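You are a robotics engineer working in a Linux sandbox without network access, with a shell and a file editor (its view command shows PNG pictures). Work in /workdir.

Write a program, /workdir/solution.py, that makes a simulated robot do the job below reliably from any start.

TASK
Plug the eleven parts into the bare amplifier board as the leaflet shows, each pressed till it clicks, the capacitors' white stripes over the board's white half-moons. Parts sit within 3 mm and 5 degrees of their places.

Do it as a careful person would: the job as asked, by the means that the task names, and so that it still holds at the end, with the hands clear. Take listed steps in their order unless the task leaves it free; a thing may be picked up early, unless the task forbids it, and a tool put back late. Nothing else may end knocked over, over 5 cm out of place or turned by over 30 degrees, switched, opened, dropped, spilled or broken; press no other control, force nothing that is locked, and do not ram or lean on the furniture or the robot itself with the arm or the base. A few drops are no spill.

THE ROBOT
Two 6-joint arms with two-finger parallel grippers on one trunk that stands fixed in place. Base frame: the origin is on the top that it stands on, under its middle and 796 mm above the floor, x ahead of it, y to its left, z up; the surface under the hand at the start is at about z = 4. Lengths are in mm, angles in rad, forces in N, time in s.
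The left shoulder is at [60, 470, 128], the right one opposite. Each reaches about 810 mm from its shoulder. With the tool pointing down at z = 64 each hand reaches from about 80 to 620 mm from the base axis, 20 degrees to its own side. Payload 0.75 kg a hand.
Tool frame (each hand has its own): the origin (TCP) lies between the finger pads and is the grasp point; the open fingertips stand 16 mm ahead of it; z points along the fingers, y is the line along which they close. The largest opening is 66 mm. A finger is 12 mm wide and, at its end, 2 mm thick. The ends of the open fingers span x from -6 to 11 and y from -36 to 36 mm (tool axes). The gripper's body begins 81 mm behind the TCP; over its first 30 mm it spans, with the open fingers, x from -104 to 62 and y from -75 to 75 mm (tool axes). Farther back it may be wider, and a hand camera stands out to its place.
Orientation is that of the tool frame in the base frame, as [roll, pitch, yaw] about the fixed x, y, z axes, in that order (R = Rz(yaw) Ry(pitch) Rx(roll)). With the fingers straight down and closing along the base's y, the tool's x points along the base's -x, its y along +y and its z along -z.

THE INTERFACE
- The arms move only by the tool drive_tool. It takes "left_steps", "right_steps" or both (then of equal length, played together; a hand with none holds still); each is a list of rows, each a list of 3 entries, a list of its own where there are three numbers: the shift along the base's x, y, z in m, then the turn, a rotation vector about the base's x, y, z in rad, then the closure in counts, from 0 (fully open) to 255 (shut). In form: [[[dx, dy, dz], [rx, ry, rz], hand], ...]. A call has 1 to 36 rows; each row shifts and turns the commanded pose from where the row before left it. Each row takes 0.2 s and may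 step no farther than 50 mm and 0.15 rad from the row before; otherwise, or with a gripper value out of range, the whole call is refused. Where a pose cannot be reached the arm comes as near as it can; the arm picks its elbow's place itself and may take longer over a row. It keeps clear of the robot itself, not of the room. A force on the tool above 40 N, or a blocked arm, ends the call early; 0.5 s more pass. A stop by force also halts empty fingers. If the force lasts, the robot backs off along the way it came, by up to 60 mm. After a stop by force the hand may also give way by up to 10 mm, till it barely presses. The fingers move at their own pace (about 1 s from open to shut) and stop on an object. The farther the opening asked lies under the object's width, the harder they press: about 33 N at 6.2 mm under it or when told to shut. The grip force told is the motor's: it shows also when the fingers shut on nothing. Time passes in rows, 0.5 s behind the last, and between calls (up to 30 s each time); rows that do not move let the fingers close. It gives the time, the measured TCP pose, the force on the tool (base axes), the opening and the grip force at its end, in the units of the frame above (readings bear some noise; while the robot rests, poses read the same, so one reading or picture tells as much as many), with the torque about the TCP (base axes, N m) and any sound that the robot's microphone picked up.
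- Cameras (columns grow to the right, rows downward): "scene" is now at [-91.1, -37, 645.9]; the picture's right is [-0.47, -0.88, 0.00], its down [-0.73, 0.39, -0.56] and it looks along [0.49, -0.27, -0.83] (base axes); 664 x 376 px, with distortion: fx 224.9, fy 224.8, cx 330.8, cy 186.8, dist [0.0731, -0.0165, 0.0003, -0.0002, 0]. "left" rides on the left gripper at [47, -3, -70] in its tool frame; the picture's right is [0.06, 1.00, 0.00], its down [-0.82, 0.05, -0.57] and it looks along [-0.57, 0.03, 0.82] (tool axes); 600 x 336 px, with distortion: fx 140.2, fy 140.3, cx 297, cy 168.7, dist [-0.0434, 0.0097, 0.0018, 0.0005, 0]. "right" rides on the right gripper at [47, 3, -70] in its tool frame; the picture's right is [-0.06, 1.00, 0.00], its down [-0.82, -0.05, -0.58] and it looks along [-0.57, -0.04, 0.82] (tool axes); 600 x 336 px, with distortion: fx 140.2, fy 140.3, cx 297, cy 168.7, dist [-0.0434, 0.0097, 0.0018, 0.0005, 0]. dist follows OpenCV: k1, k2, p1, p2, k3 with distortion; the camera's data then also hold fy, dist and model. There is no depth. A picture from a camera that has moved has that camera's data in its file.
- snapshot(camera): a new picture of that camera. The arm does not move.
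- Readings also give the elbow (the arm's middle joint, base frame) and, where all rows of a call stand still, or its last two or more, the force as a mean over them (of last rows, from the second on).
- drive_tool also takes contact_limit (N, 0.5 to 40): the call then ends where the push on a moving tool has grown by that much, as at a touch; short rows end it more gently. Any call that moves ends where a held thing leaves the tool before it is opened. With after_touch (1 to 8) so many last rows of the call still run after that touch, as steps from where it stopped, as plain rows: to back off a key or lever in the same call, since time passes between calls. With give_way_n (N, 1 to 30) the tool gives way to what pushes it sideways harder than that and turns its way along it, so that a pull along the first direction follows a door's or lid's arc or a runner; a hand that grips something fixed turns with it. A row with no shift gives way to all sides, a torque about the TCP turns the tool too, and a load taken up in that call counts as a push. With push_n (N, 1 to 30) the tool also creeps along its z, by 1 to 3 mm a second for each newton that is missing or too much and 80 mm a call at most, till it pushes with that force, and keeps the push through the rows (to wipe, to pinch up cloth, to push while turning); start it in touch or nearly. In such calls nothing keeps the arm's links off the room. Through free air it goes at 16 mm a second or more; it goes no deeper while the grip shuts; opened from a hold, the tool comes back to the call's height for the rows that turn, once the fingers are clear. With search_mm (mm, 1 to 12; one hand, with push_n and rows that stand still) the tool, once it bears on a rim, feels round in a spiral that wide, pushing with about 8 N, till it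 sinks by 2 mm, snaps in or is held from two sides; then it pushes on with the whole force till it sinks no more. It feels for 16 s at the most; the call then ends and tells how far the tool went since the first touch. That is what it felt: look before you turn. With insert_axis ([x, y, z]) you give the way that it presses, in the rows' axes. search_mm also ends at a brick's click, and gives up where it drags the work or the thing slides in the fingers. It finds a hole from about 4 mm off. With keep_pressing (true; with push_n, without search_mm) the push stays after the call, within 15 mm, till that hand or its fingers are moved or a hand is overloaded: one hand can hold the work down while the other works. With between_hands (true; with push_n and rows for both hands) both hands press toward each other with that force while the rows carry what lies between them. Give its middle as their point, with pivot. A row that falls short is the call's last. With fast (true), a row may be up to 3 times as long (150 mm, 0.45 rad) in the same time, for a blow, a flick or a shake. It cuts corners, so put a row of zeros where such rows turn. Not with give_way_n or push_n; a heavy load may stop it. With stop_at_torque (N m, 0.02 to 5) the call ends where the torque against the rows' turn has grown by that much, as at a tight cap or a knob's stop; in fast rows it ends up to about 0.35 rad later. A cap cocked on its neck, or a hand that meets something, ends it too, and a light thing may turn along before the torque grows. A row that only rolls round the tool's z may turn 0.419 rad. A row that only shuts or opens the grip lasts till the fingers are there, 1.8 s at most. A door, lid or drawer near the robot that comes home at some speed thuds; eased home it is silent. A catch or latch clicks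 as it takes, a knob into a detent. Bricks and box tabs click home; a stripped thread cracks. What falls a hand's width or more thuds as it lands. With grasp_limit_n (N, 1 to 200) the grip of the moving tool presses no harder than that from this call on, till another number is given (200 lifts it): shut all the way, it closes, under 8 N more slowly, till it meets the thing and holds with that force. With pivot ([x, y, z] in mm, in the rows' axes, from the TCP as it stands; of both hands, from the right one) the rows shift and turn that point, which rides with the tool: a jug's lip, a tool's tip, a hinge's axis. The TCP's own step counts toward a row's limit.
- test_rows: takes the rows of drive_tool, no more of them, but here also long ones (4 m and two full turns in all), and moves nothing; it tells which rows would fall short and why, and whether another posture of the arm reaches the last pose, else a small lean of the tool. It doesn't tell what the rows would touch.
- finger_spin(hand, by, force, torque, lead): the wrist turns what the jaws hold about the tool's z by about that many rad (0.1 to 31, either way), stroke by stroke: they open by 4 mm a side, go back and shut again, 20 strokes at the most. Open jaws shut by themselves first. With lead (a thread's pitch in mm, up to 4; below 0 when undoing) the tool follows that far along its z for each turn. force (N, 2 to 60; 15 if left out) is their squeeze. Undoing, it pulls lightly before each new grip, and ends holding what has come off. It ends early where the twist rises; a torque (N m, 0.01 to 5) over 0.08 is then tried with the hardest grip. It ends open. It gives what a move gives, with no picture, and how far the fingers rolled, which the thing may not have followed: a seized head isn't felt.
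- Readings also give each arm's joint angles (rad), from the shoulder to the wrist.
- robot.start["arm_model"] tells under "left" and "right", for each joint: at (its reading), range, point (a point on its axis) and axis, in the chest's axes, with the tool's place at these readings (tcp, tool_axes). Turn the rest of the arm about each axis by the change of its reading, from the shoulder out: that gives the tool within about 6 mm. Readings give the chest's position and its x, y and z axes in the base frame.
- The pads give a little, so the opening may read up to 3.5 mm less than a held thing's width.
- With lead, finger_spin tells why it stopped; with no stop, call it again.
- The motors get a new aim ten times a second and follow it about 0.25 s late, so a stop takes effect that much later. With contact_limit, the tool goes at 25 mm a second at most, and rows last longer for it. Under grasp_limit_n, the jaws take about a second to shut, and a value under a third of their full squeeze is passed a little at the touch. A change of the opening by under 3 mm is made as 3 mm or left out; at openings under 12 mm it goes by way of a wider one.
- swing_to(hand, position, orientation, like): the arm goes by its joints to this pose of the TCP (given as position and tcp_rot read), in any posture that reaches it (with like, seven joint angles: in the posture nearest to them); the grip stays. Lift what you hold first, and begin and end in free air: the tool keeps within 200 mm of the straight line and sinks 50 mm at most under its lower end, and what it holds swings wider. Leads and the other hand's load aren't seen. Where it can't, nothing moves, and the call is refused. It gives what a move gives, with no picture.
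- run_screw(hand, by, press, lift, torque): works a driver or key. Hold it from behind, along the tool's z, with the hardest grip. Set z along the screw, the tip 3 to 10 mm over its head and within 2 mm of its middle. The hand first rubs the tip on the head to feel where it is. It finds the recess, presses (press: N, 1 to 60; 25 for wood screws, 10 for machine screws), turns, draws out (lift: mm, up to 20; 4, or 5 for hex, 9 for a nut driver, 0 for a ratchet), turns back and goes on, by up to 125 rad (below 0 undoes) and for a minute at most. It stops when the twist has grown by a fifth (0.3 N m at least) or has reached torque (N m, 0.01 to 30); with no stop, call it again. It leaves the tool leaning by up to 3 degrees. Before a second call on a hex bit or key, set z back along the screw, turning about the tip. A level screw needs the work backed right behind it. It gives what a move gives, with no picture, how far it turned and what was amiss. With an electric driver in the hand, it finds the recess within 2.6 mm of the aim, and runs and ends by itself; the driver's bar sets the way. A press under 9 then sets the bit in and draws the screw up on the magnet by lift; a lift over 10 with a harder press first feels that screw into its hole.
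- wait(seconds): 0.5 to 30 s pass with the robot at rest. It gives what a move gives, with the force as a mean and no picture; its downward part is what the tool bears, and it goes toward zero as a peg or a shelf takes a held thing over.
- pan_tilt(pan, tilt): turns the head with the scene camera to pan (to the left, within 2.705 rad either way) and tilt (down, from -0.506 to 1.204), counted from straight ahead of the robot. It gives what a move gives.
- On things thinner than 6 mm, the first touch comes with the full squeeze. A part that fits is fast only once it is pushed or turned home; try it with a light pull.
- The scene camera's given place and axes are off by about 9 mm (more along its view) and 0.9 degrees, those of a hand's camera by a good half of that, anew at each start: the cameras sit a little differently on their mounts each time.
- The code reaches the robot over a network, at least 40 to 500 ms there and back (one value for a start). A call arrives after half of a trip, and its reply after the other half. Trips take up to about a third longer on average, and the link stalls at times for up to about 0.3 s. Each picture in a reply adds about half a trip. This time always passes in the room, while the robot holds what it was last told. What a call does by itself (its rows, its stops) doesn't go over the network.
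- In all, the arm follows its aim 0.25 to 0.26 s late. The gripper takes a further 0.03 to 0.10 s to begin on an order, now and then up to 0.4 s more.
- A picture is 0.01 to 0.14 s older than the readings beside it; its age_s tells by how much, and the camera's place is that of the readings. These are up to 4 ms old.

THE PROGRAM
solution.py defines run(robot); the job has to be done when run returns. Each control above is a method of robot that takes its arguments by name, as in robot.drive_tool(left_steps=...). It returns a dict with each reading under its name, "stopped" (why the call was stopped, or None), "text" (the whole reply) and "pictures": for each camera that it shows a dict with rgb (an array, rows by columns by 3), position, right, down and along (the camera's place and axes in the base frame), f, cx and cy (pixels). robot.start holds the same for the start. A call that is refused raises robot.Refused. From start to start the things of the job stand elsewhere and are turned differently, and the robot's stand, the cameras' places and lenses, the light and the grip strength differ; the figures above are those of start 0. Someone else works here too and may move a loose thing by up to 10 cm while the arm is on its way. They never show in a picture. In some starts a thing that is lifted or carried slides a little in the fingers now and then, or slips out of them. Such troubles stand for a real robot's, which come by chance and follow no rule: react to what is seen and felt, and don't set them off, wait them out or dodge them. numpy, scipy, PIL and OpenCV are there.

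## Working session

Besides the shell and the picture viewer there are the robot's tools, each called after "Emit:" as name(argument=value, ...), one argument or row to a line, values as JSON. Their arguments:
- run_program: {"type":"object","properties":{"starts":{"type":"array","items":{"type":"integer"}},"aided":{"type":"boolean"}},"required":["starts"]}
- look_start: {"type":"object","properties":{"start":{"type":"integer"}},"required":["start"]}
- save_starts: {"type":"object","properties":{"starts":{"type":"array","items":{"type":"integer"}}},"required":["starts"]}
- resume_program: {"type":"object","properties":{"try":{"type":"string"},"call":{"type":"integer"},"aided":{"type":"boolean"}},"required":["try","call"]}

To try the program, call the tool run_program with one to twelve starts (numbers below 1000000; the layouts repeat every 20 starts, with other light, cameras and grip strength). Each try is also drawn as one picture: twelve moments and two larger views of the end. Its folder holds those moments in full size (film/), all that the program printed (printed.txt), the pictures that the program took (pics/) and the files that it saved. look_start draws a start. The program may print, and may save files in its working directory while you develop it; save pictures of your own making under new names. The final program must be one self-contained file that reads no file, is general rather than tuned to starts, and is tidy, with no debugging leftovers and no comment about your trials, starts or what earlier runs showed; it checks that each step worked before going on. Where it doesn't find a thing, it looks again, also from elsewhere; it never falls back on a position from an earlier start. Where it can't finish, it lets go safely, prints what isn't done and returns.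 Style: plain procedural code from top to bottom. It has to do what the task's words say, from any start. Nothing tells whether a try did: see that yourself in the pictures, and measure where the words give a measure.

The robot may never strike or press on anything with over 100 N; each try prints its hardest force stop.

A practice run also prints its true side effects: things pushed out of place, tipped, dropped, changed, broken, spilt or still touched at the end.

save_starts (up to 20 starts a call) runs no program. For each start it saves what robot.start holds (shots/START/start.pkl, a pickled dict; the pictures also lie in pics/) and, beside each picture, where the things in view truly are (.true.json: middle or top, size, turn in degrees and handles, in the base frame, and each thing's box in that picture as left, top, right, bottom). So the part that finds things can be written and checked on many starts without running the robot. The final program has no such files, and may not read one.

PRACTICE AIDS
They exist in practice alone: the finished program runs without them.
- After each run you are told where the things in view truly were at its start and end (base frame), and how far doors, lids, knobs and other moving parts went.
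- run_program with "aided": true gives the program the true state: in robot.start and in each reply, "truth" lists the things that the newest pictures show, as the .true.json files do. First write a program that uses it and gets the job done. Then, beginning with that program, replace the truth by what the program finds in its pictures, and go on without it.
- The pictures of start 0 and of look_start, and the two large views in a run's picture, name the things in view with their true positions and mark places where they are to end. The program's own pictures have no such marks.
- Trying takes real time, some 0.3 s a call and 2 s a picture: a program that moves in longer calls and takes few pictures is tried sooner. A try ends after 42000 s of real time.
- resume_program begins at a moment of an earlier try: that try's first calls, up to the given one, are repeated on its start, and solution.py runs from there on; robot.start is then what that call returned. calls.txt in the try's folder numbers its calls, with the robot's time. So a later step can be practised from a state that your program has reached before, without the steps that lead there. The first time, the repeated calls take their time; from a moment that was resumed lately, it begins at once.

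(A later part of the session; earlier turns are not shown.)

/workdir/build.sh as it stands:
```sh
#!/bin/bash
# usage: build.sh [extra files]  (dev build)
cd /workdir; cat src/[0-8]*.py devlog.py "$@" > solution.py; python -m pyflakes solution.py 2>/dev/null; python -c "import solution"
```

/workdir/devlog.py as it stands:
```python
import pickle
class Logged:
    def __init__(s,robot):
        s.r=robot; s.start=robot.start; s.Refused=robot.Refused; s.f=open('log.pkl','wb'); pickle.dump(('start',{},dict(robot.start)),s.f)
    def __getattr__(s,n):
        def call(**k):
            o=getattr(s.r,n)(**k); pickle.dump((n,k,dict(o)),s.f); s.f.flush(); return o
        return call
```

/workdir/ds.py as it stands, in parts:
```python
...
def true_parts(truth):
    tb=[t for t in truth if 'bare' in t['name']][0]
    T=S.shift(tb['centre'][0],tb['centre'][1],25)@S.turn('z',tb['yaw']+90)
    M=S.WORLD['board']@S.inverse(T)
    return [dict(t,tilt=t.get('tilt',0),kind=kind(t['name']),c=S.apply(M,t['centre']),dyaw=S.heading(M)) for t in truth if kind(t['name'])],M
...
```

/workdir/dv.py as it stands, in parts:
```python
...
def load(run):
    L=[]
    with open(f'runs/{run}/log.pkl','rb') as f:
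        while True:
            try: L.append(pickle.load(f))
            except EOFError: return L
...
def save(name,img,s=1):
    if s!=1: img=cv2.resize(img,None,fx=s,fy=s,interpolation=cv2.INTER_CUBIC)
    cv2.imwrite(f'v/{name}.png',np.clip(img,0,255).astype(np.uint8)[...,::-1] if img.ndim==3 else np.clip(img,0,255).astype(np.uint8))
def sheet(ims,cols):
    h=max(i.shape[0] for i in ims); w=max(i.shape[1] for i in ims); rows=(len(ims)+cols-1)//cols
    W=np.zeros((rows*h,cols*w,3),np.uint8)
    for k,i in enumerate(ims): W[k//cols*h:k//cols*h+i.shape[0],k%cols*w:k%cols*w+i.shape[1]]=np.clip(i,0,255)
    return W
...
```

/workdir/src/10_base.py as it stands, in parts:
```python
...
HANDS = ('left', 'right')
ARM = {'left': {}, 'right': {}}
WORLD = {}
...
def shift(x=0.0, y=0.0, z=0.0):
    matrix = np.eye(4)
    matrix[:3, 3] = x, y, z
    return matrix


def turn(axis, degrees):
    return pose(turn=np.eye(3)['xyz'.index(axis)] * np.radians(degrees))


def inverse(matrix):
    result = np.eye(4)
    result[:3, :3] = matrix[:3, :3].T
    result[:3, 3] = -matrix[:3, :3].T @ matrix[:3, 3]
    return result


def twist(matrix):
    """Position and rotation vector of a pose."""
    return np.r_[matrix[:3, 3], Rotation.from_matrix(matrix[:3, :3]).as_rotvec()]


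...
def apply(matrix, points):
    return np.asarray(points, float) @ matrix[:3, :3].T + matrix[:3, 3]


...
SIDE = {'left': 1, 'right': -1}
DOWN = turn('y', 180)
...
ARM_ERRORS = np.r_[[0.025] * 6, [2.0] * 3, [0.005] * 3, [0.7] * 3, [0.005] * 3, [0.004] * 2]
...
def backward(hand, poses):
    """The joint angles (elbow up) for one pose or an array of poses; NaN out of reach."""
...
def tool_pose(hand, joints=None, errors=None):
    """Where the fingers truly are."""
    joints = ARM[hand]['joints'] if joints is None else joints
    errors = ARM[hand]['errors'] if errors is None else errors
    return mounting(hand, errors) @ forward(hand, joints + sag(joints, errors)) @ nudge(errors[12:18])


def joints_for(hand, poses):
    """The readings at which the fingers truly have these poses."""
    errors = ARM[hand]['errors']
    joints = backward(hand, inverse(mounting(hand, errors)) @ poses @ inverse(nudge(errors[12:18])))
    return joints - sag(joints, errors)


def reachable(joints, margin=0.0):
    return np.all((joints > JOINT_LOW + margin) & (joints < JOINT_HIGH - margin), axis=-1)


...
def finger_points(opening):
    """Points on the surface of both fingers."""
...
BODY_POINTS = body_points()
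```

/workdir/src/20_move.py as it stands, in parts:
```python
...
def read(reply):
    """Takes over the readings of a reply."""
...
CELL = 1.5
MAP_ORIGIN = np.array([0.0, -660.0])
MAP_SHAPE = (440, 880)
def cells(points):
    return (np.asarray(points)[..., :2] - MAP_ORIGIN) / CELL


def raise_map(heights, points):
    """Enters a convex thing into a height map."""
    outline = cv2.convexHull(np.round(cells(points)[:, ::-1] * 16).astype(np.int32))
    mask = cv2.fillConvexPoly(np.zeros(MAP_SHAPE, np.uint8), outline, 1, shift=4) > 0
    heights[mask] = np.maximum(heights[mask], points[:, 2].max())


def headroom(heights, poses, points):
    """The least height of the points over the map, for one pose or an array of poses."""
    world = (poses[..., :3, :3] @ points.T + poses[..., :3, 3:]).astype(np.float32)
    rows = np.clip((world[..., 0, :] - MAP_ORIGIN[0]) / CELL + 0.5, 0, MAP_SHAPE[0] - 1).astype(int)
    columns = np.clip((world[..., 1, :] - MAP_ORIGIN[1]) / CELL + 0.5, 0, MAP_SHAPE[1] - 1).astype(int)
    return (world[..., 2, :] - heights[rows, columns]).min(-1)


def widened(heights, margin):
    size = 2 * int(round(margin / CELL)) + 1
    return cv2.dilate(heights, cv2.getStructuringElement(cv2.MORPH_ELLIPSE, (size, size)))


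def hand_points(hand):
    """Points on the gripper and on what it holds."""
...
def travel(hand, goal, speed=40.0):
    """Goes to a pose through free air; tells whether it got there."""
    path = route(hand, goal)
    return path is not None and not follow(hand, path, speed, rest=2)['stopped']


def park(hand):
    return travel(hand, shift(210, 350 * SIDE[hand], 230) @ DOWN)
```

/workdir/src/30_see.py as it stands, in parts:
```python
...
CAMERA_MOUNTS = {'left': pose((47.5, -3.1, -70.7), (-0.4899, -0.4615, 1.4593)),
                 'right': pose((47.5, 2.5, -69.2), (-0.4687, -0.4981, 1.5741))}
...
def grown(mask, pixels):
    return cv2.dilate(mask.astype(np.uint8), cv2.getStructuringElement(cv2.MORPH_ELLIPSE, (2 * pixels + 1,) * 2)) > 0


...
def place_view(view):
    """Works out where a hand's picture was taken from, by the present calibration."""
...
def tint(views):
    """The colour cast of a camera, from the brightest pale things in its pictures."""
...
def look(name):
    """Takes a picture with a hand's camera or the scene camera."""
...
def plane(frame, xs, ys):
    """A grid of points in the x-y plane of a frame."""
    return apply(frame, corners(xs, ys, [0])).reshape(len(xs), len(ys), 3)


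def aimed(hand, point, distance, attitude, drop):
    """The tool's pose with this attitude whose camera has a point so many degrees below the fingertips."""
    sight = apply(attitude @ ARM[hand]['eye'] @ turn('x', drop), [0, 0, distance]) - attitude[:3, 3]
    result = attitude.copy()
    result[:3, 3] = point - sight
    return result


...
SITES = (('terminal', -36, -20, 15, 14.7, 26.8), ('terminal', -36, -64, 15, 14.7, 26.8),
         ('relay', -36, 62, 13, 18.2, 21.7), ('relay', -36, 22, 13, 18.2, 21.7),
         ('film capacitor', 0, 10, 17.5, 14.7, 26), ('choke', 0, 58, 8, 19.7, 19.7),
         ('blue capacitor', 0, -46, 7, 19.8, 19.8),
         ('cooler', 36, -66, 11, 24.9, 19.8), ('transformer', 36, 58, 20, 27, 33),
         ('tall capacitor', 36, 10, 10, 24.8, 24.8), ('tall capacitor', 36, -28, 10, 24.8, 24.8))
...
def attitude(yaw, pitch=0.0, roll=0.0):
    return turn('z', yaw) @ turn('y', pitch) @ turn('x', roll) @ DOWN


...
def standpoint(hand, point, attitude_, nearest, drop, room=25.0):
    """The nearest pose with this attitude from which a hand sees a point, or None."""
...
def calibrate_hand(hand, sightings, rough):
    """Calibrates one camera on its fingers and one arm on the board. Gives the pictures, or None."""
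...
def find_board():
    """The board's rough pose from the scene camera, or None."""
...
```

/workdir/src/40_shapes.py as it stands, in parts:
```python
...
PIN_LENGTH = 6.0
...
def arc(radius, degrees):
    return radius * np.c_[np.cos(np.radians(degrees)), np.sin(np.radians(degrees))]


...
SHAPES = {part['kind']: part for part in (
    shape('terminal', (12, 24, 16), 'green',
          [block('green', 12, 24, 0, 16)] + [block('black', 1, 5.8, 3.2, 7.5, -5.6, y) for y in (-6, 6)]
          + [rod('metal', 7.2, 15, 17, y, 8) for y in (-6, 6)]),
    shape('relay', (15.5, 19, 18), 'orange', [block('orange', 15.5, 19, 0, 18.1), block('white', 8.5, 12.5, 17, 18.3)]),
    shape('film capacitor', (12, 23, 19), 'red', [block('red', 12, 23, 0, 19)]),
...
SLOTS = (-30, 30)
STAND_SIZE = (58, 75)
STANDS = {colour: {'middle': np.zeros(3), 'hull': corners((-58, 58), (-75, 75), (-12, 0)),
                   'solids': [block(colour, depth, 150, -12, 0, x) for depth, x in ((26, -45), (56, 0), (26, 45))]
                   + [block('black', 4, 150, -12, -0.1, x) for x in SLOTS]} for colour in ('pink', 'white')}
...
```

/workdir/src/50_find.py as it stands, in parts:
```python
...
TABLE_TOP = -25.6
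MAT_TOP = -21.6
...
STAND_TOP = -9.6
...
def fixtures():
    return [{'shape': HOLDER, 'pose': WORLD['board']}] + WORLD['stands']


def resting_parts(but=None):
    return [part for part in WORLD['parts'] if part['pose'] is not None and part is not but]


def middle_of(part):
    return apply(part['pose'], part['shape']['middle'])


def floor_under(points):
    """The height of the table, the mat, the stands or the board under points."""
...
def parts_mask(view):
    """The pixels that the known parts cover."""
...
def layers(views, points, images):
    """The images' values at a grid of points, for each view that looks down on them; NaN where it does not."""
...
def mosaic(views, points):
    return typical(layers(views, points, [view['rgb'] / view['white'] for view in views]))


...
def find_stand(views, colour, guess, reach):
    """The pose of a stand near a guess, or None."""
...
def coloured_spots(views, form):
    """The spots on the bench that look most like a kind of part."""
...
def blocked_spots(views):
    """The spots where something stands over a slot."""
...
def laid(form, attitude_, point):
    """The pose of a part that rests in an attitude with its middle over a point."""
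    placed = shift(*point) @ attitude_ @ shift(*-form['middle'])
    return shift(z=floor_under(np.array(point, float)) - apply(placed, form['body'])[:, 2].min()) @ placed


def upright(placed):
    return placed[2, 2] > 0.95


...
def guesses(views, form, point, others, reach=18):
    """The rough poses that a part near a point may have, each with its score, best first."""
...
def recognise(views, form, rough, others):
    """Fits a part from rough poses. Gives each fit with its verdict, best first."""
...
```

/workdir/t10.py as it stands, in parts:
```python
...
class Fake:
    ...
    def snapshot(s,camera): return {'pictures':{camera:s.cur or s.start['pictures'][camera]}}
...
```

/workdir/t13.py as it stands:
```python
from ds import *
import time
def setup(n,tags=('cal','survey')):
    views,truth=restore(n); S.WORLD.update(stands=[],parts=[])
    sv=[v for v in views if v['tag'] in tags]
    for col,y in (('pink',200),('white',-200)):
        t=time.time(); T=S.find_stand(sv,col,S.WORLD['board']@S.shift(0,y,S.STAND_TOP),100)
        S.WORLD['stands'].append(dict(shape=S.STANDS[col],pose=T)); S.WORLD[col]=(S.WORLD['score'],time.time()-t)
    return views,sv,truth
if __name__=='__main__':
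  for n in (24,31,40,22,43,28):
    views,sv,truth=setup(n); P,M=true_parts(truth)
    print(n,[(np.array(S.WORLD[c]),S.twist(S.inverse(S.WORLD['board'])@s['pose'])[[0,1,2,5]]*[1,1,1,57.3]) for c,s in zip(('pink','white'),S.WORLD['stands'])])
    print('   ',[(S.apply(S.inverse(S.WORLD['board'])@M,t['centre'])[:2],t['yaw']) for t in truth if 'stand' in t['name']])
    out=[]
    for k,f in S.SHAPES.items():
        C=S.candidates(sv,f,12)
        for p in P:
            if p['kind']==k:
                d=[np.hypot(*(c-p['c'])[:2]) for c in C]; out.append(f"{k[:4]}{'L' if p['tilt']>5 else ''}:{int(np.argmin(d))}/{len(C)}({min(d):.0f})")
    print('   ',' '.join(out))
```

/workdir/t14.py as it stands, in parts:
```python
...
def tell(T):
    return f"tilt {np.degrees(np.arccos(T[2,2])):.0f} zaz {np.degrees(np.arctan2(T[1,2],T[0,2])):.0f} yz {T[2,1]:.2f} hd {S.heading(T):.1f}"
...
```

```bash
cd /workdir && cat >> src/50_find.py <<'EOF'


def merit(form, placed, verdict):
    """How convincing a fit is; a true one comes to about one or more."""
    x, y, _ = apply(inverse(WORLD['board']) @ placed, form['middle'])
    gain, misfit = verdict[:2] / max(verdict[2], 100)
    unusual = x < -170 or x > 82 or abs(y) > 280
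    return (gain - max(0, misfit - 0.6) - 0.4 * unusual) / (1.0 if form['kind'] == 'cooler' else 2.3)


def difference(form, first, second):
    """How far apart two poses of a part are, in mm and in rad, allowing for its symmetry."""
    distance = np.linalg.norm(apply(first, form['middle']) - apply(second, form['middle']))
    return distance, min(np.linalg.norm(twist(inverse(first) @ second @ turn('z', angle))[3:]) for angle in form['turns'])


def adopt(part, fits):
    """Takes the best fit as a part's pose, and notes whether the other ways round fit clearly worse."""
    form, (placed, verdict) = part['shape'], fits[0]
    rivals = [other[0] for rival, other in fits if difference(form, placed, rival)[1] > 0.6
              and upright(rival) >= upright(placed)]
    part.update(pose=placed, merit=merit(form, placed, verdict), sure=max(rivals, default=0) < 0.97 * verdict[0])


def search(views):
    """Finds, in these pictures, the parts whose place is not known."""
    for part in WORLD['parts']:
        if part['pose'] is not None:
            continue
        form, others = part['shape'], fixtures() + resting_parts()
        spots = coloured_spots(views, form)[:14 if form['key'] == 'black' else 4]
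        spots = (blocked_spots(views) if form['key'] in ('black', 'metal') else []) + spots
        taken = [middle_of(other) for other in resting_parts()] + part['not at']
        best = 0.75, None
        for spot in spots:
            if any(np.hypot(*(spot - place)[:2]) < 11 for place in taken):
                continue
            rough = guesses(views, form, spot, others)
            if not rough or rough[0][1] < 0.1:
                continue
            fits = recognise(views, form, [placed for placed, _ in rough], others)
            middle = apply(fits[0][0], form['middle'])
            if all(np.hypot(*(middle - place)[:2]) > 11 for place in taken) and merit(form, *fits[0]) > best[0]:
                best = merit(form, *fits[0]), fits
                if best[0] > 1.12:
                    break
        if best[1] is not None:
            adopt(part, best[1])


# ---------------------------------------------------------------- what else is on the bench

LEAFLET_FOOT = 84.0
LEAFLET_LEAN = 26.5


def find_leaflet(views):
    """The frame of the leaflet's foot: that of the leaning plane on which the pictures agree best."""
    greys = [view['rgb'].mean(2).astype(np.float32) for view in views]
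    best = 0.3, WORLD['board'] @ shift(LEAFLET_FOOT - 10, 0, MAT_TOP)
    for offset, yaw in itertools.product(range(-24, 25, 2), range(-4, 5, 2)):
        foot = WORLD['board'] @ shift(LEAFLET_FOOT + offset, 70, MAT_TOP) @ turn('z', yaw)
        stack = layers(views, plane(foot @ turn('y', LEAFLET_LEAN - 90), np.arange(8, 130, 3), np.arange(-190, 190, 3)), greys)
        details = np.array([layer - cv2.GaussianBlur(layer, (7, 7), 2.5) for layer in stack])
        known = np.isfinite(details)
        details = np.where(known, details, 0)
        agreement = (details.sum(0) ** 2 - (details**2).sum(0)).sum() / ((known.sum(0) - 1) * (details**2).sum(0) + 1e-9).sum()
        if agreement > best[0]:
            best = agreement, foot
    WORLD['score'] = best[0]
    return best[1]


def map_points():
    return plane(shift(*MAP_ORIGIN), np.arange(MAP_SHAPE[0]) * CELL, np.arange(MAP_SHAPE[1]) * CELL)


def bench_map(views):
    """The heights of the bench and of what lies about on it. Without pictures, all of it counts as crowded."""
    points = map_points()
    heights = points[..., 2] = floor_under(points)
    x, y, _ = np.moveaxis(apply(inverse(WORLD['board']), points), -1, 0)
    clutter = np.full(MAP_SHAPE, 55.0)
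    if views:
        views = [dict(view, free=view['free'] & ~parts_mask(view)) for view in views]
        seen = mosaic(views, points + (0, 0, 3))
        odd = (np.ptp(seen, axis=2) > 0.2) | (seen.max(2) < 0.4)
        odd &= ~grown(heights > WORLD['board'][2, 3] + MAT_TOP + 1, 6)
        for part in resting_parts():
            odd &= np.hypot(*np.moveaxis(points - middle_of(part), -1, 0)[:2]) > np.linalg.norm(part['shape']['size']) / 2
        thin, wide = (grown(~grown(~odd, pixels), pixels + spare) for pixels, spare in ((1, 1), (7, 6)))
        clutter = np.where(wide | (x > 90) | (abs(y) > 345), 55, np.where(thin, np.where(abs(y) > 290, 45, 16), 0))
    slope = apply(inverse(WORLD['leaflet']), points)[..., 0] / np.tan(np.radians(LEAFLET_LEAN))
    return np.maximum(np.maximum(heights, clutter), np.minimum(slope + 4, 300) * (abs(y - 70) < 240)).astype(np.float32)


def height_map(but=None):
    """The heights of the bench, the stands, the board and the parts at rest."""
    heights = WORLD['bench'].copy()
    for thing in fixtures() + resting_parts(but):
        raise_map(heights, apply(thing['pose'], thing['shape']['hull']))
    return heights


# ---------------------------------------------------------------- looking round

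# Where each hand looks, in the board's frame, and its yaw and pitch.
SURVEY = {'right': ((-100, -60, 30, -10), (-110, -220, -30, 0), (-20, -150, 0, -25), (10, -240, -80, 0), (0, -170, 70, -20)),
          'left': ((-120, 120, -60, -15), (-130, 230, 10, 10), (-80, 170, 60, -10), (-20, 250, 0, -20),
                   (-10, 130, -20, -25), (30, 130, -80, -20), (40, 210, -90, 0), (-70, 200, -130, 0))}


def call_up(hand):
    """Makes room for a hand by parking the other one."""
    other = HANDS[1 - HANDS.index(hand)]
    if tool_pose(other)[1, 3] * SIDE[other] < 330 or tool_pose(other)[2, 3] < 200:
        park(other)


def survey(hand):
    """Takes pictures all over a hand's half of the bench."""
    call_up(hand)
    views = []
    for x, y, yaw, pitch in SURVEY[hand]:
        goal = standpoint(hand, apply(WORLD['board'], (x, y, STAND_TOP)), attitude(yaw, pitch), 150, 22)
        if goal is not None and travel(hand, goal):
            views.append(look(hand))
    return views


def look_from(hand, point, direction):
    """Takes a close picture of a point from about this direction, or gives None."""
    options = list(itertools.product(range(-180, 180, 30), (-35, -15, 5, 30), (12, 30), (110, 125, 145, 175, 220)))
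    goals = np.array([aimed(hand, point, distance, attitude(yaw, pitch), drop) for yaw, pitch, drop, distance in options])
    joints = joints_for(hand, goals)
    distances = np.array(options)[:, 3]
    sights = ((goals @ ARM[hand]['eye'])[:, :3, 3] - point) / distances[:, None]
    costs = np.linalg.norm(sights - direction / np.linalg.norm(direction), axis=1) + distances / 150 \
        + 0.05 * abs(joints - ARM[hand]['joints']).max(1)
    good = reachable(joints, 0.08) & (headroom(widened(height_map(), 10), goals, hand_points(hand)) > 16)
    call_up(hand)
    for index in [index for index in np.argsort(costs) if good[index]][:4]:
        if travel(hand, goals[index]):
            return look(hand)
    return None


def inspect(part):
    """Looks at a part from close by till it is plain how it rests. Where it is not there, its pose becomes None."""
    form, views, point = part['shape'], [], middle_of(part)
    hand = 'left' if point[1] > WORLD['board'][1, 3] + 100 and point[1] > -70 else 'right'
    telling = part['pose'][:3, 0 if abs(part['pose'][2, 2]) > 0.7 else 2] * (1, 1, 0)
    aside = np.cross(telling, (0, 0, 1))
    for direction in (telling, -telling, aside, -aside):
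        view = look_from(hand, point, direction + (0, 0, 1.3))
        views += [view] if view else []
        if len(views) < 2:
            continue
        others = fixtures() + resting_parts(part)
        rough = [placed for placed, _ in guesses(views, form, point, others, 12)]
        if rough:
            adopt(part, recognise(views, form, rough, others))
            if part['sure'] and part['merit'] > 1:
                break
    if len(views) >= 2 and part['merit'] < 0.75:
        part['pose'] = None
    return views
EOF
cat > src/70_main.py <<'EOF'


# ---------------------------------------------------------------- the job

def start_up(robot):
    """Parks both arms out of the scene camera's way."""
    WORLD.clear()
    WORLD.update(robot=robot, stands=[], parts=[])
    read(robot.start)
    for hand in HANDS:
        ARM[hand].update(errors=np.zeros(len(ARM_ERRORS)), eye=CAMERA_MOUNTS[hand], tint=np.ones(3, np.float32), closure=0,
                         held=None, lead=np.zeros(6), bias=np.zeros(6))
        goal = shift(210, 350 * SIDE[hand], 230) @ DOWN
        read(robot.swing_to(hand=hand, position=goal[:3, 3].tolist(),
                            orientation=Rotation.from_matrix(goal[:3, :3]).as_euler('xyz').tolist()))
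        ARM[hand]['aim'] = backward(hand, goal)


def explore():
    """Calibrates the arms and finds everything on the bench; tells whether that worked."""
    rough = WORLD['board'] = find_board()
    if rough is None:
        return False
    sightings, views = [], []
    for hand in ('right', 'left'):
        call_up(hand) if sightings else None
        WORLD['leaflet'] = WORLD['board'] @ shift(LEAFLET_FOOT - 10, 0, MAT_TOP)
        WORLD['bench'] = bench_map([])
        taken = calibrate_hand(hand, sightings, rough)
        if taken is None:
            return False
        taken += survey(hand)
        ARM[hand]['tint'] = tint(taken)
        views += taken
    for view in views:
        place_view(view)
    WORLD['views'] = views
    WORLD['leaflet'] = find_leaflet(views)
    for colour, y in (('pink', 200), ('white', -200)):
        placed = find_stand(views, colour, WORLD['board'] @ shift(0, y, STAND_TOP), 100)
        if placed is not None:
            WORLD['stands'].append({'shape': STANDS[colour], 'colour': colour, 'pose': placed})
    kinds = ('terminal', 'terminal', 'relay', 'relay', 'transformer', 'film capacitor', 'choke', 'blue capacitor',
             'tall capacitor', 'tall capacitor', 'cooler')
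    WORLD['parts'] = [{'shape': SHAPES[kind], 'pose': None, 'site': None, 'not at': []} for kind in kinds]
    search(views)
    WORLD['bench'] = bench_map(views)
    return True
EOF
cat > exp3.py <<'EOF'


def dump(name, **extra):
    def slim(v): return {k: x for k, x in v.items() if k != 'free'}
    pickle.dump((ARM, {k: v for k, v in WORLD.items() if k not in ('robot', 'views')}, [slim(v) for v in WORLD['views']], extra), open(name, 'wb'))


def run(robot):
    robot = Logged(robot)
    start_up(robot)
    truth = robot.snapshot(camera='scene').get('truth')
    print(explore())
    for v in WORLD['views']: v['tag'] = 'survey'
    dump('state0.pkl', truth=truth)
    for part in WORLD['parts']:
        if part['pose'] is not None and not (upright(part['pose']) and part['sure']):
            WORLD['views'] += [dict(v, tag='close') for v in inspect(part)]
    dump('state.pkl', truth=truth)
    print(sum(p['pose'] is not None for p in WORLD['parts']))
EOF
./build.sh exp3.py; cat > t19.py <<'EOF'
from t14 import *
ims=[]
for n in map(int,sys.argv[1:]):
    views,sv,truth=setup(n); P,M=true_parts(truth); t=time.time()
    S.WORLD['leaflet']=S.find_leaflet(sv); print(n,S.twist(S.inverse(M@S.shift(441,-37+(truth[0]['centre'][1]+105)//50*50*(n!=31),4))@S.WORLD['leaflet']),S.WORLD['score'],time.time()-t)
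    kinds = ('terminal', 'terminal', 'relay', 'relay', 'transformer', 'film capacitor', 'choke', 'blue capacitor','tall capacitor', 'tall capacitor', 'cooler')
    S.WORLD['parts'] = [{'shape': S.SHAPES[kind], 'pose': None, 'site': None, 'not at': []} for kind in kinds]
    S.search(sv)
    print([(p['shape']['kind'][:4],round(p['merit'],1),p['sure']*1,int(min(np.hypot(*(S.middle_of(p)-q['c'])[:2]) for q in P if q['kind']==p['shape']['kind']))) if p['pose'] is not None else None for p in S.WORLD['parts']],time.time()-t)
    S.WORLD['bench']=S.bench_map(sv); h=S.height_map()
    ims.append(cv2.applyColorMap(np.clip(h*4,0,255).astype(np.uint8),cv2.COLORMAP_TURBO)[360:40:-1,::-1,::-1])
save('a',sheet(ims,2))
EOF
python t19.py 24 31 28 22 | sed 's/np.float64//g;s/np.int64//g'
```

```text
24 [-6.   2.  -0.6  0.   0.   0. ] 0.8957768715566395 1.6351444721221924
[('term', (1.5), (1), 3), ('term', (1.4), (0), 0), ('rela', (1.4), (1), 0), ('rela', (1.2), (1), 0), ('tran', (1.4), (1), 3), ('film', (1.3), (0), 2), ('chok', (1.6), (1), 0), ('blue', (1.3), (1), 3), ('tall', (1.2), (1), 0), ('tall', (1.1), (1), 0), ('cool', (1.6), (1), 0)] 56.307180643081665
31 [-7.6   8.44 -0.6   0.    0.    0.  ] 0.8434238431346419 1.7130908966064453
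[('term', (1.3), (0), 0), ('term', (1.5), (0), 1), ('rela', (1.4), (0), 3), ('rela', (1.4), (1), 0), ('tran', (1.2), (1), 0), ('film', (1.2), (1), 0), ('chok', (1.5), (1), 0), ('blue', (1.3), (1), 4), ('tall', (1.2), (1), 2), ('tall', (1.1), (1), 0), ('cool', (1.6), (1), 0)] 68.15064930915833
28 [-6.   2.  -0.6  0.   0.   0. ] 0.8139320242696397 1.5329680442810059
[('term', (1.2), (1), 3), ('term', (1.4), (0), 0), ('rela', (1.2), (1), 0), ('rela', (1.4), (1), 0), ('tran', (1.1), (1), 1), ('film', (1.2), (0), 6), ('chok', (1.5), (1), 0), ('blue', (1.6), (1), 3), ('tall', (1.2), (1), 0), ('tall', (0.9), (1), 0), ('cool', (1.2), (1), 0)] 53.63977527618408
22 [-6.   2.  -0.6  0.   0.   0. ] 0.8977522601468592 1.5931479930877686
[('term', (1.3), (0), 0), ('term', (1.4), (0), 0), ('rela', (1.4), (1), 0), ('rela', (1.2), (1), 1), ('tran', (1.2), (1), 0), ('film', (1.3), (1), 0), ('chok', (1.5), (1), 0), ('blue', (1.2), (1), 1), ('tall', (1.2), (1), 1), ('tall', (1.1), (1), 0), ('cool', (1.5), (1), 0)] 63.74282884597778
```

View /workdir/v/a.png

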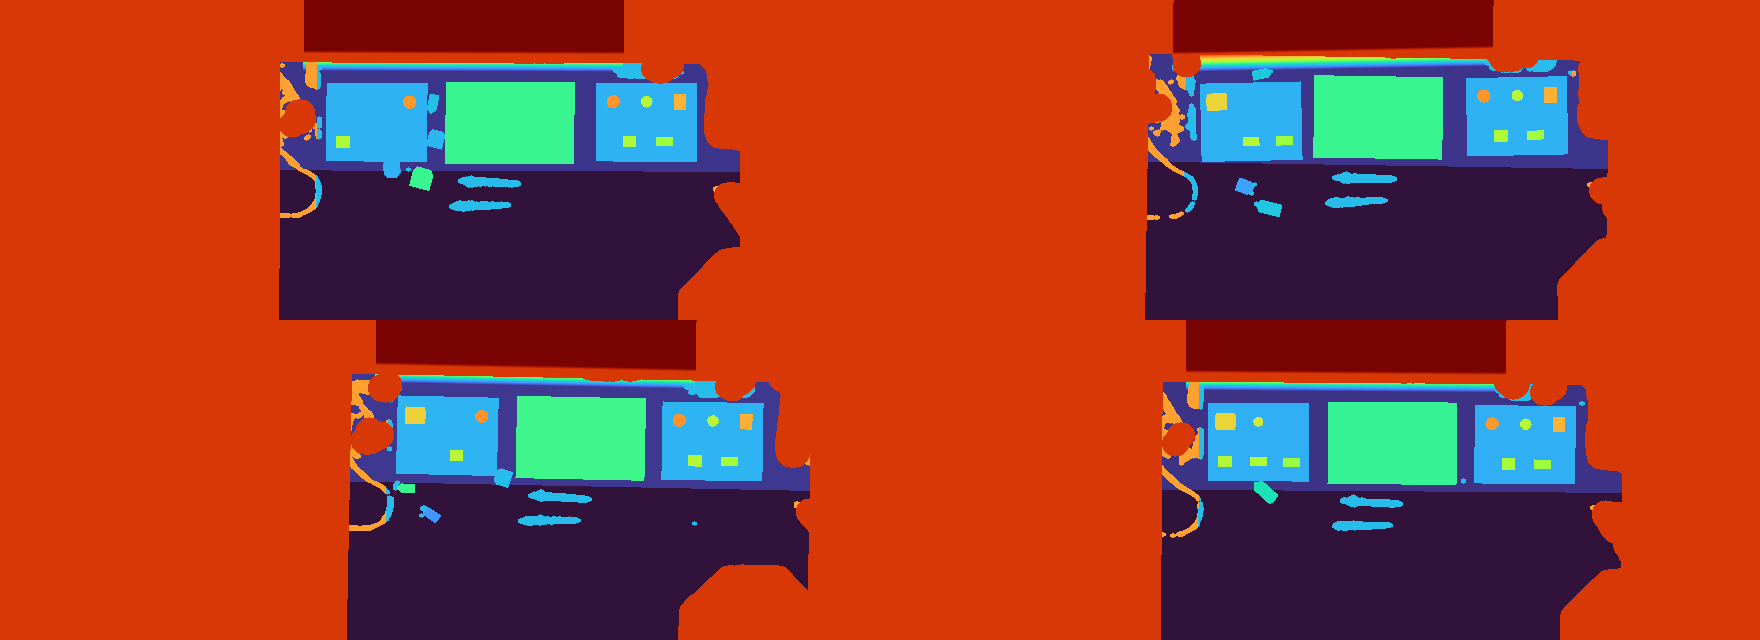

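```bash
cd /workdir
python - <<'EOF'
from t14 import *
for n in (24,22):
    views,sv,truth=setup(n); P,M=true_parts(truth)
    for lean in (22,24,25,26.5,28,30):
        S.LEAFLET_LEAN=lean; T=S.find_leaflet(views); print(lean,(S.inverse(M)@T)[0,3].round(1),round(S.WORLD['score'],3),end=' | ')
    print()
EOF
```

```text
22 437.0 0.912 | 24 435.0 0.889 | 25 435.0 0.89 | 26.5 435.0 0.879 | 28 435.0 0.859 | 30 433.0 0.858 | 
22 437.0 0.925 | 24 437.0 0.902 | 25 435.0 0.902 | 26.5 435.0 0.895 | 28 433.0 0.886 | 30 433.0 0.882 | 
```

```bash
cd /workdir && python - <<'EOF'
from t14 import *
for n in (24,22):
    views,sv,truth=setup(n); P,M=true_parts(truth)
    for lean in (12,15,17,19,20,21,22):
        S.LEAFLET_LEAN=lean; T=S.find_leaflet(views); print(lean,(S.inverse(M)@T)[0,3].round(1),round(S.WORLD['score'],3),end=' | ')
    print()
EOF
```

```text
12 441.0 0.866 | 15 441.0 0.898 | 17 439.0 0.904 | 19 439.0 0.917 | 20 439.0 0.907 | 21 437.0 0.907 | 22 437.0 0.912 | 
12 441.0 0.872 | 15 441.0 0.903 | 17 439.0 0.908 | 19 439.0 0.914 | 20 437.0 0.908 | 21 437.0 0.923 | 22 437.0 0.925 | 
```

```bash
cd /workdir && sed -i 's/^LEAFLET_FOOT = 84.0/LEAFLET_FOOT = 82.0/; s/^LEAFLET_LEAN = 26.5/LEAFLET_LEAN = 20.0/; s/np.ptp(seen, axis=2) > 0.2)/np.ptp(seen, axis=2) > 0.17)/' src/50_find.py && cat > src/60_plan.py <<'EOF'


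# ---------------------------------------------------------------- planning grasps and regrasps

CONTACT = np.array([3.4, 0, 12])
GRIP_ROOM = 7.0


def roll_of(form, placed):
    """The turn about its axis by which a lying round part is off a flat side, in degrees."""
    return np.degrees(np.arctan2(placed[2, 1], placed[2, 0])) if form['round'] and abs(placed[2, 2]) < 0.7 else 0.0


def grasps(form, placed):
    """The tool's poses in a part's frame, with the width gripped and the drawback of each."""
    depth, width, height = form['size']
    azimuths = np.arange(0, 360, 22.5 if form['round'] else 90)
    spins = np.array([turn('z', roll_of(form, placed) + azimuth) for azimuth in azimuths])
    levels = ((max(height / 2, height - 12), 0.0), (height - 7, 0.02), (height - 4, 0.15))
    asides = (0, -1.7, 1.7) if form['round'] else (0, -1.7, 1.7, -3.4, 3.4)
    rows = [(shift(aside, 0, level) @ turn('y', angle), drawback + 0.01 * aside**2, 0)
            for (level, drawback), aside, angle in itertools.product(levels, asides, range(0, 360, 15))]
    if form['round']:
        rows += [(shift(0, 0, (height - PIN_LENGTH) / 2) @ turn('x', angle) @ shift(z=rise), 0.4, 1)
                 for angle, rise in itertools.product((90, -90), (0, 1.5))]
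    frames, drawbacks, endwise = (np.array(column) for column in zip(*rows))
    widths = np.where(endwise, height + PIN_LENGTH, np.where(azimuths % 180 == 0, width, depth)[:, None])
    tools = spins[:, None] @ frames @ DOWN @ shift(*-CONTACT)
    return tools.reshape(-1, 4, 4), widths.ravel(), np.tile(drawbacks, len(spins))


def clearance_maps(part):
    heights = height_map(part)
    return {margin: widened(heights, margin) for margin in (0, 1.5, 3, 6, 12)}


def crowding(tools, widths, maps):
    """The drawback of having the gripper at these poses, from how near it comes to things."""
    costs = np.full(len(tools), np.inf)
    for margin, room, cost in ((3, 3, 1.0), (6, 6, 0.25), (12, 11, 0.0)):
        chosen = np.flatnonzero(np.isfinite(costs) | (margin == 3))
        costs[chosen[headroom(maps[margin], tools[chosen], BODY_POINTS) > room]] = cost
    for width in np.unique(widths):
        chosen = np.flatnonzero((widths == width) & np.isfinite(costs))
        extra = np.full(len(tools), np.inf)
        for margin, room, spare, cost in ((0, -2, 2, 4.0), (0, 0.5, GRIP_ROOM, 1.0), (1.5, 1, GRIP_ROOM, 0.35),
                                          (3, 1.5, GRIP_ROOM, 0.1), (6, 3, GRIP_ROOM, 0.0)):
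            chosen = chosen[headroom(maps[margin], tools[chosen], finger_points(width + spare)) > room]
            extra[chosen] = cost
        costs += np.where(widths == width, extra, 0)
    return costs


def awkwardness(hand, tools):
    """The drawback of an arm's posture at these poses."""
    joints = joints_for(hand, tools)
    stretch = np.maximum(0, 0.9 - joints[:, 2]) + np.maximum(0, 0.7 - joints[:, 4])
    costs = 0.6 * stretch + 0.02 * joints[:, 3] ** 2 + 0.01 * joints[:, 5] ** 2
    return np.where(reachable(joints, 0.07) & reachable(joints_for(hand, shift(z=45) @ tools), 0.04), costs, np.inf)


def ratings(place, tools, widths, maps):
    """The cost of holding a part at a place by each of these grasps, for each hand."""
    tools = place['pose'] @ tools
    leans = np.degrees(np.arccos(np.clip(-tools[:, 2, 2], -1, 1)))
    chosen = np.flatnonzero((leans < 54) & (abs(tools[:, 2, 1]) < 0.42))
    costs = np.full((2, len(tools)), np.inf)
    costs[:, chosen] = [awkwardness(hand, tools[chosen]) for hand in HANDS]
    chosen = np.flatnonzero(np.isfinite(costs).any(0))
    costs[:, chosen] += 0.5 + place['lean'] * (leans[chosen] / 45) ** 2 + 2 * tools[chosen, 2, 1] ** 2 \
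        + crowding(tools[chosen], widths[chosen], maps)
    return costs


def site_pose(site):
    return WORLD['board'] @ shift(SITES[site][1], SITES[site][2])


def board_places(part, site):
    return [{'kind': 'board', 'site': site, 'turn': angle, 'pose': site_pose(site) @ turn('z', angle), 'lean': 1.2, 'cost': 0.0}
            for angle in part['shape']['turns']]


def slot_places(part, maps):
    """The free places in the stands' slots."""
    places, limit = [], STAND_SIZE[1] - part['shape']['size'][1] / 2 - 3
    for stand, x, y, angle in itertools.product(WORLD['stands'], SLOTS, np.linspace(-limit, limit, 6), (0, 180)):
        local = shift(x, y) @ turn('z', angle)
        if headroom(maps[6], stand['pose'] @ local, part['shape']['body']) > -2:
            places.append({'kind': 'slot', 'stand': stand, 'local': local, 'pose': stand['pose'] @ local, 'lean': 0.15, 'cost': 0.2})
    return places


def table_places(part, placed, maps):
    """Free places on the table where a part can be laid on a side."""
    form, places = part['shape'], []
    ring = np.c_[np.r_[arc(12, np.arange(0, 360, 45)), arc(26, np.arange(0, 360, 20))], np.zeros(26)]
    for ys in ((200, 160, 230), (120, 90, 60), (-110, -150, -70)):
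        for x, y in itertools.product((-170, -200, -130), ys):
            point = apply(WORLD['board'], (x, y, TABLE_TOP))
            if headroom(maps[12], shift(*point), ring) > -2:
                for roll, yaw in itertools.product(range(0, 360, 90), range(0, 360, 45)):
                    lying = laid(form, turn('z', yaw) @ turn('y', 90) @ turn('z', roll - roll_of(form, placed)), point)
                    tall = np.ptp(apply(lying, form['body'])[:, 2]) - form['size'].min()
                    places.append({'kind': 'table', 'pose': lying, 'lean': 0.15, 'cost': 0.01 * tall})
                break
    return places


def plan(part, site, placed=None):
    """The cheapest way of a part to its site, by as many regrasps as it takes.

    Gives the hand and the grasp to begin with, and the places to choose from, each with the cost that remains from there.
    """
    form, maps = part['shape'], clearance_maps(part)
    placed = part['pose'] if placed is None else placed
    tools, widths, drawbacks = grasps(form, placed)
    start = ratings({'pose': placed, 'lean': 0.15}, tools, widths, maps) + drawbacks
    for hand, grasp in part['failed']:
        start[HANDS.index(hand)] += 1.5 * (np.linalg.norm(tools[:, :3, :3] - grasp[:3, :3], axis=(1, 2)) < 0.5)
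    places, costs = [], []
    for steps, more in enumerate((lambda: board_places(part, site), lambda: slot_places(part, maps),
                                  lambda: table_places(part, placed, maps)), 1):
        for place in more():
            places.append(place)
            costs.append(ratings(place, tools, widths, maps))
        table = np.array(costs)
        final = np.array([place['kind'] == 'board' for place in places])
        remaining = np.where(final, 0, np.inf)
        for _ in range(4):
            onward = (table + remaining[:, None, None]).min(0)
            remaining = np.where(final, 0, (table + drawbacks + onward).min((1, 2)) + [place['cost'] for place in places])
        totals = start + (table + remaining[:, None, None]).min(0)
        if totals.min() < steps + 1.3:
            break
    for place, cost in zip(places, remaining):
        place['remaining'] = cost
    side, index = np.unravel_index(np.argmin(totals), totals.shape)
    return {'cost': totals.min(), 'hand': HANDS[side], 'grasp': tools[index], 'width': widths[index], 'places': places}


def destination(hand, part, places):
    """The best of the places for a part as it is held, or None."""
    maps, tools, widths = clearance_maps(part), inverse(part['in hand'])[None], np.array([ARM[hand]['opening'] + 1.2])
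    costs = [place['remaining'] + ratings(place, tools, widths, maps)[HANDS.index(hand), 0] for place in places]
    return places[int(np.argmin(costs))] if np.isfinite(min(costs)) else None
EOF
./build.sh exp3.py; cat > t20.py <<'EOF'
from t14 import *
import os
def world(n):
    views,sv,truth=setup(n); P,M=true_parts(truth)
    if os.path.exists(f'w{n}.pkl'): S.WORLD.update(pickle.load(open(f'w{n}.pkl','rb'))); return
    S.WORLD['leaflet']=S.find_leaflet(sv)
    for p in P:
        f=S.SHAPES[p['kind']]; q={'shape':f,'site':None,'not at':[],'failed':[]}
        S.adopt(q,S.recognise(views,f,[g[0] for g in S.guesses(views,f,p['c'],S.fixtures(),4)],S.fixtures())); S.WORLD['parts'].append(q)
    S.WORLD['bench']=S.bench_map(sv); pickle.dump(S.WORLD,open(f'w{n}.pkl','wb'))
def lean(T): return int(round(np.degrees(np.arccos(-T[2,2]))))
if __name__=='__main__':
  for n in map(int,sys.argv[1:]):
    world(n); W=S.WORLD
    for site,row in enumerate(S.SITES):
        part=[p for p in W['parts'] if p['shape']['kind']==row[0] and p['site'] is None][0]; out=[]; t=time.time()
        for step in range(5):
            pl=S.plan(part,site)
            if not np.isfinite(pl['cost']): out.append('NONE'); break
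            part['in hand']=S.inverse(pl['grasp']); S.ARM[pl['hand']]['opening']=pl['width']-1.2
            d=S.destination(pl['hand'],part,pl['places'])
            out.append(f"{pl['cost']:.1f}{pl['hand'][0].upper()} w{pl['width']:.0f} {lean(part['pose']@pl['grasp'])}>{lean(d['pose']@pl['grasp'])} {d['kind']}")
            part['pose']=d['pose']
            if d['kind']=='board': break
        part['site']=site
        print(n,row[0][:4],' | '.join(out),'%.0fs'%(time.time()-t),flush=True)
EOF
export OMP_NUM_THREADS=1; (timeout 570 python t20.py 24 31 > o1.txt &  timeout 570 python t20.py 40 28 > o2.txt; wait); cat o1.txt o2.txt
```

```text
24 term 4.9L w24 2>0 table | 2.7R w24 45>45 board 1s
24 term 1.0R w24 0>0 board 0s
24 rela 1.2L w19 0>0 board 0s
24 rela 1.0R w19 0>0 board 0s
24 film NONE 1s
24 chok 1.1R w16 0>0 board 0s
24 blue 8.8R w28 23>22 table | 2.9R w13 45>45 board 3s
24 cool 1.1R w17 0>0 board 0s
24 tran 2.5R w30 46>45 board 1s
24 tall 1.1R w18 0>0 board 0s
24 tall 1.2R w18 15>15 board 0s
31 term 1.2R w12 15>15 board 0s
31 term 1.0R w24 0>0 board 0s
31 rela 3.7L w19 2>0 table | 2.6L w19 45>45 board 1s
31 rela 1.0R w16 0>0 board 0s
31 film 1.4L w12 15>15 board 0s
31 chok 1.1R w16 0>0 board 0s
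31 blue NONE 2s
31 cool 1.1R w17 0>0 board 0s
31 tran 1.4L w30 15>15 board 0s
31 tall 1.3R w18 0>0 board 0s
31 tall 3.1L w18 47>45 slot | 1.2R w18 15>15 board 1s
40 term 1.2R w12 15>15 board 0s
40 term 1.0R w12 0>0 board 0s
40 rela NONE 1s
40 rela 1.0R w16 0>0 board 0s
40 film 4.4L w12 45>45 table | 2.8L w12 45>45 board 2s
40 chok 1.1R w16 0>0 board 0s
40 blue NONE 2s
40 cool 1.1R w17 0>0 board 0s
40 tran 1.8L w24 15>15 board 0s
40 tall 1.1R w18 0>0 board 0s
40 tall 1.2R w18 15>15 board 0s
28 term 4.0R w24 14>15 table | 2.8R w24 45>45 board 1s
28 term 1.0R w24 0>0 board 0s
28 rela 1.0R w16 0>0 board 0s
28 rela 1.0R w19 0>0 board 0s
28 film 11.9L w23 1>15 table | 2.8R w23 45>45 slot | 1.0R w12 0>0 board 2s
28 chok 1.1R w16 0>0 board 0s
28 blue 3.6L w13 1>0 table | 2.6R w13 45>45 board 3s
28 cool 1.1R w17 0>0 board 0s
28 tran 1.7R w24 15>15 board 0s
28 tall 1.1R w18 0>0 board 0s
28 tall 1.0R w18 0>0 board 0s
```

```bash
cd /workdir && cat > t21.py <<'EOF'
from t20 import *
ims=[]
for n,k in ((24,'film'),(24,'blue'),(31,'blue'),(40,'relay'),(40,'blue'),(28,'film')):
    world(n); part=[p for p in S.WORLD['parts'] if p['shape']['kind'].startswith(k) and not S.upright(p['pose'])][0]; f=part['shape']
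    maps=S.clearance_maps(part); G,w,d=S.grasps(f,part['pose']); T=part['pose']@G
    ok=np.flatnonzero((-T[:,2,2]>0.59)&(abs(T[:,2,1])<0.42)&np.isfinite(S.awkwardness('left',T)))
    hb=S.headroom(maps[3],T[ok],S.BODY_POINTS); hf=np.array([S.headroom(maps[0],T[i],S.finger_points(w[i]+2)) for i in ok])
    j=np.argmax(np.minimum(hb-5,hf)); print(n,k,tell(part['pose']),S.middle_of(part),len(ok),'body',hb[j],'fing',hf[j],'w',w[ok[j]],'lean',lean(T[ok[j]]),'bestbody',hb.max(),'bestf',hf.max(),S.WORLD['leaflet'][0,3])
    c=S.middle_of(part); g=S.plane(S.shift(*c),np.arange(45,-45,-.3),np.arange(45,-45,-.3)); ij=np.round(S.cells(g)).astype(int)
    im=cv2.applyColorMap(np.clip(maps[0][ij[...,0],ij[...,1]]*5,0,255).astype(np.uint8),cv2.COLORMAP_TURBO)[...,::-1].copy()
    for P,col in ((S.apply(part['pose'],f['hull']),(255,255,255)),(S.apply(T[ok[j]],S.finger_points(w[ok[j]]+2)[:72]),(255,0,255))):
        for p in P: cv2.circle(im,(int((45-(p[1]-c[1]))/.3),int((45-(p[0]-c[0]))/.3)),2,col,-1)
    ims.append(im)
save('a',sheet(ims,6))
EOF
python t21.py
```

```text
24 film tilt 91 zaz 166 yz 0.02 hd -64.7 [329.34   5.97   9.25] 150 body 47.834164 fing -11.170405 w 23.0 lean 16 bestbody 65.22243 bestf -11.170405 438.3662072921388
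24 blue tilt 90 zaz -11 yz -1.00 hd -101.1 [387.64   9.41   9.43] 220 body 21.690361 fing -4.9131603 w 13.0 lean 0 bestbody 55.434834 bestf -4.668804 438.3662072921388
31 blue tilt 91 zaz 101 yz -1.00 hd 11.0 [429.17  88.75  10.64] 219 body 28.646538 fing -5.819971 w 13.0 lean 23 bestbody 40.74491 bestf -5.2403193 441.819488464581
40 relay tilt 76 zaz -1 yz 0.01 hd 0.8 [280.98 142.36   8.2 ] 210 body 56.423088 fing -2.9006262 w 19.0 lean 1 bestbody 58.070694 bestf -2.9006262 440.40531516083854
40 blue tilt 92 zaz -64 yz -1.00 hd -154.1 [429.47  44.87   9.7 ] 155 body -3.3357239 fing -8.920819 w 28.0 lean 23 bestbody 31.141365 bestf -6.415576 440.40531516083854
28 film tilt 104 zaz 177 yz 0.00 hd -3.4 [291.56  48.63   7.18] 210 body 40.020798 fing -1.9585961 w 23.0 lean 1 bestbody 55.01284 bestf -1.9585961 446.7329972829397
```

View /workdir/v/a.png

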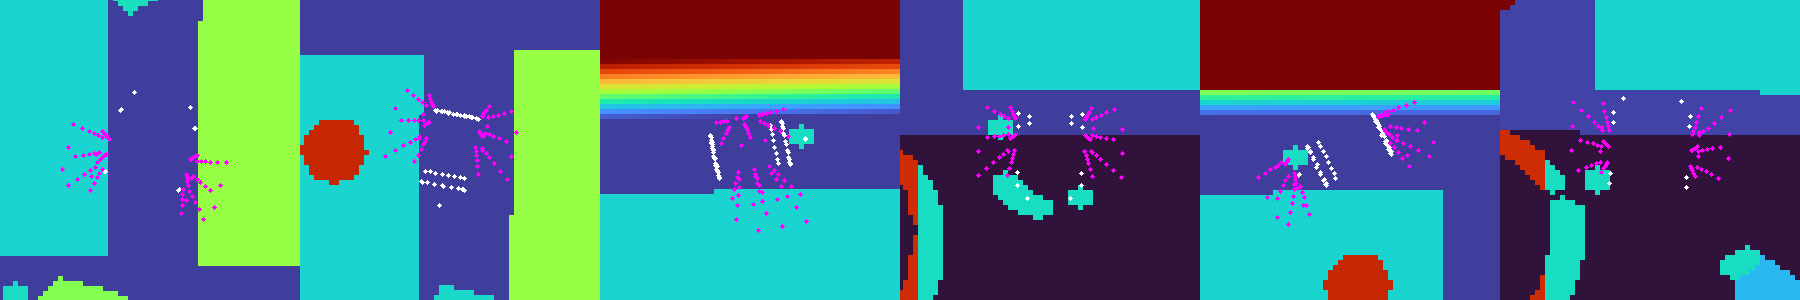

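```bash
cd /workdir && python - <<'EOF'
s=open('/workdir/src/60_plan.py').read()
s=s.replace("""    if form['round']:
        rows += [(shift(0, 0, (height - PIN_LENGTH) / 2) @ turn('x', angle) @ shift(z=rise), 0.4, 1)
                 for angle, rise in itertools.product((90, -90), (0, 1.5))]
""","""    rows += [(shift(0, 0, (height - PIN_LENGTH) / 2) @ turn('x', side) @ shift(aside, 0, rise) @ turn('y', angle),
              0.8 + 0.05 * aside**2 + 0.1 * rise, 1)
             for side, aside, rise, angle in itertools.product((90, -90), (0, -1.7, 1.7), (0, 1.5), range(-30, 31, 15))]
""")
open('/workdir/src/60_plan.py','w').write(s)
s=open('/workdir/src/50_find.py').read()
s=s.replace("""        thin, wide = (grown(~grown(~odd, pixels), pixels + spare) for pixels, spare in ((1, 1), (7, 6)))
""","""        thin, wide = (grown(~grown(~odd, pixels), pixels + spare) for pixels, spare in ((1, 1), (7, 6)))
        _, labels, boxes, _ = cv2.connectedComponentsWithStats(thin.astype(np.uint8))
        thin &= (boxes[:, 2:4].max(1) * CELL > 27)[labels]
""")
open('/workdir/src/50_find.py','w').write(s)
s=open('/workdir/t20.py').read()
s=s.replace("S.WORLD.update(pickle.load(open(f'w{n}.pkl','rb'))); return","S.WORLD.update(pickle.load(open(f'w{n}.pkl','rb'))); S.WORLD['bench']=S.bench_map(sv); return")
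s=s.replace("        print(n,row[0][:4]","        if len(out)>1 or pl['cost']>2: print(n,row[0][:4]")
open('/workdir/t20.py','w').write(s)
EOF
./build.sh exp3.py; export OMP_NUM_THREADS=1; (timeout 570 python t20.py 24 31 22 > o1.txt &  timeout 570 python t20.py 40 28 43 > o2.txt; wait); cat o1.txt o2.txt; python t21.py
```

```text
24 term 4.9L w24 2>0 table | 2.7R w24 45>45 board 2s
24 film 5.9R w25 2>0 table | 2.8R w23 45>45 slot | 1.0R w23 0>0 board 2s
24 blue 6.2R w28 8>7 table | 2.8R w13 45>45 board 3s
24 tran 2.5L w30 46>45 board 1s
31 rela 3.7L w19 2>0 table | 2.6L w19 45>45 board 2s
31 blue 6.4L w28 30>30 table | 3.0R w13 45>45 board 3s
31 tall 3.1L w18 47>45 slot | 1.2R w18 15>15 board 1s
22 tall 3.8L w18 11>0 table | 2.6R w18 45>45 slot | 1.0R w18 0>0 board 4s
40 rela 2.9L w19 31>45 board 0s
40 film 4.4L w12 45>45 table | 2.5L w12 45>45 board 2s
40 blue NONE 2s
28 term 4.0R w24 14>15 table | 2.8R w24 45>45 board 1s
28 film 4.5L w23 16>30 table | 2.8L w23 45>45 slot | 1.0R w12 0>0 board 2s
28 blue 3.6R w13 1>0 table | 2.6R w13 45>45 board 3s
43 film 4.8R w23 46>45 table | 2.8L w23 45>45 slot | 1.0R w12 0>0 board 2s
43 blue 3.7R w13 45>45 board 3s
24 film tilt 91 zaz 166 yz 0.02 hd -64.7 [329.34   5.97   9.25] 198 body 61.416 fing 3.3207312 w 25.0 lean 2 bestbody 69.22609 bestf 3.3207312 438.3662072921388
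24 blue tilt 90 zaz -11 yz -1.00 hd -101.1 [387.64   9.41   9.43] 379 body 19.005714 fing 2.207797 w 28.0 lean 8 bestbody 55.434834 bestf 2.207797 438.3662072921388
31 blue tilt 91 zaz 101 yz -1.00 hd 11.0 [429.17  88.75  10.64] 419 body 37.274925 fing 3.4560747 w 28.0 lean 23 bestbody 49.54895 bestf 4.817693 441.819488464581
40 relay tilt 76 zaz -1 yz 0.01 hd 0.8 [280.98 142.36   8.2 ] 240 body 56.786606 fing 7.3448114 w 19.0 lean 1 bestbody 58.070694 bestf 7.3448114 440.40531516083854
40 blue tilt 92 zaz -64 yz -1.00 hd -154.1 [429.47  44.87   9.7 ] 336 body 30.81931 fing -4.6169558 w 28.0 lean 30 bestbody 34.61235 bestf -4.6169558 440.40531516083854
28 film tilt 104 zaz 177 yz 0.00 hd -3.4 [291.56  48.63   7.18] 260 body 55.01284 fing 5.9733095 w 23.0 lean 1 bestbody 55.01284 bestf 5.9733095 446.7329972829397
```

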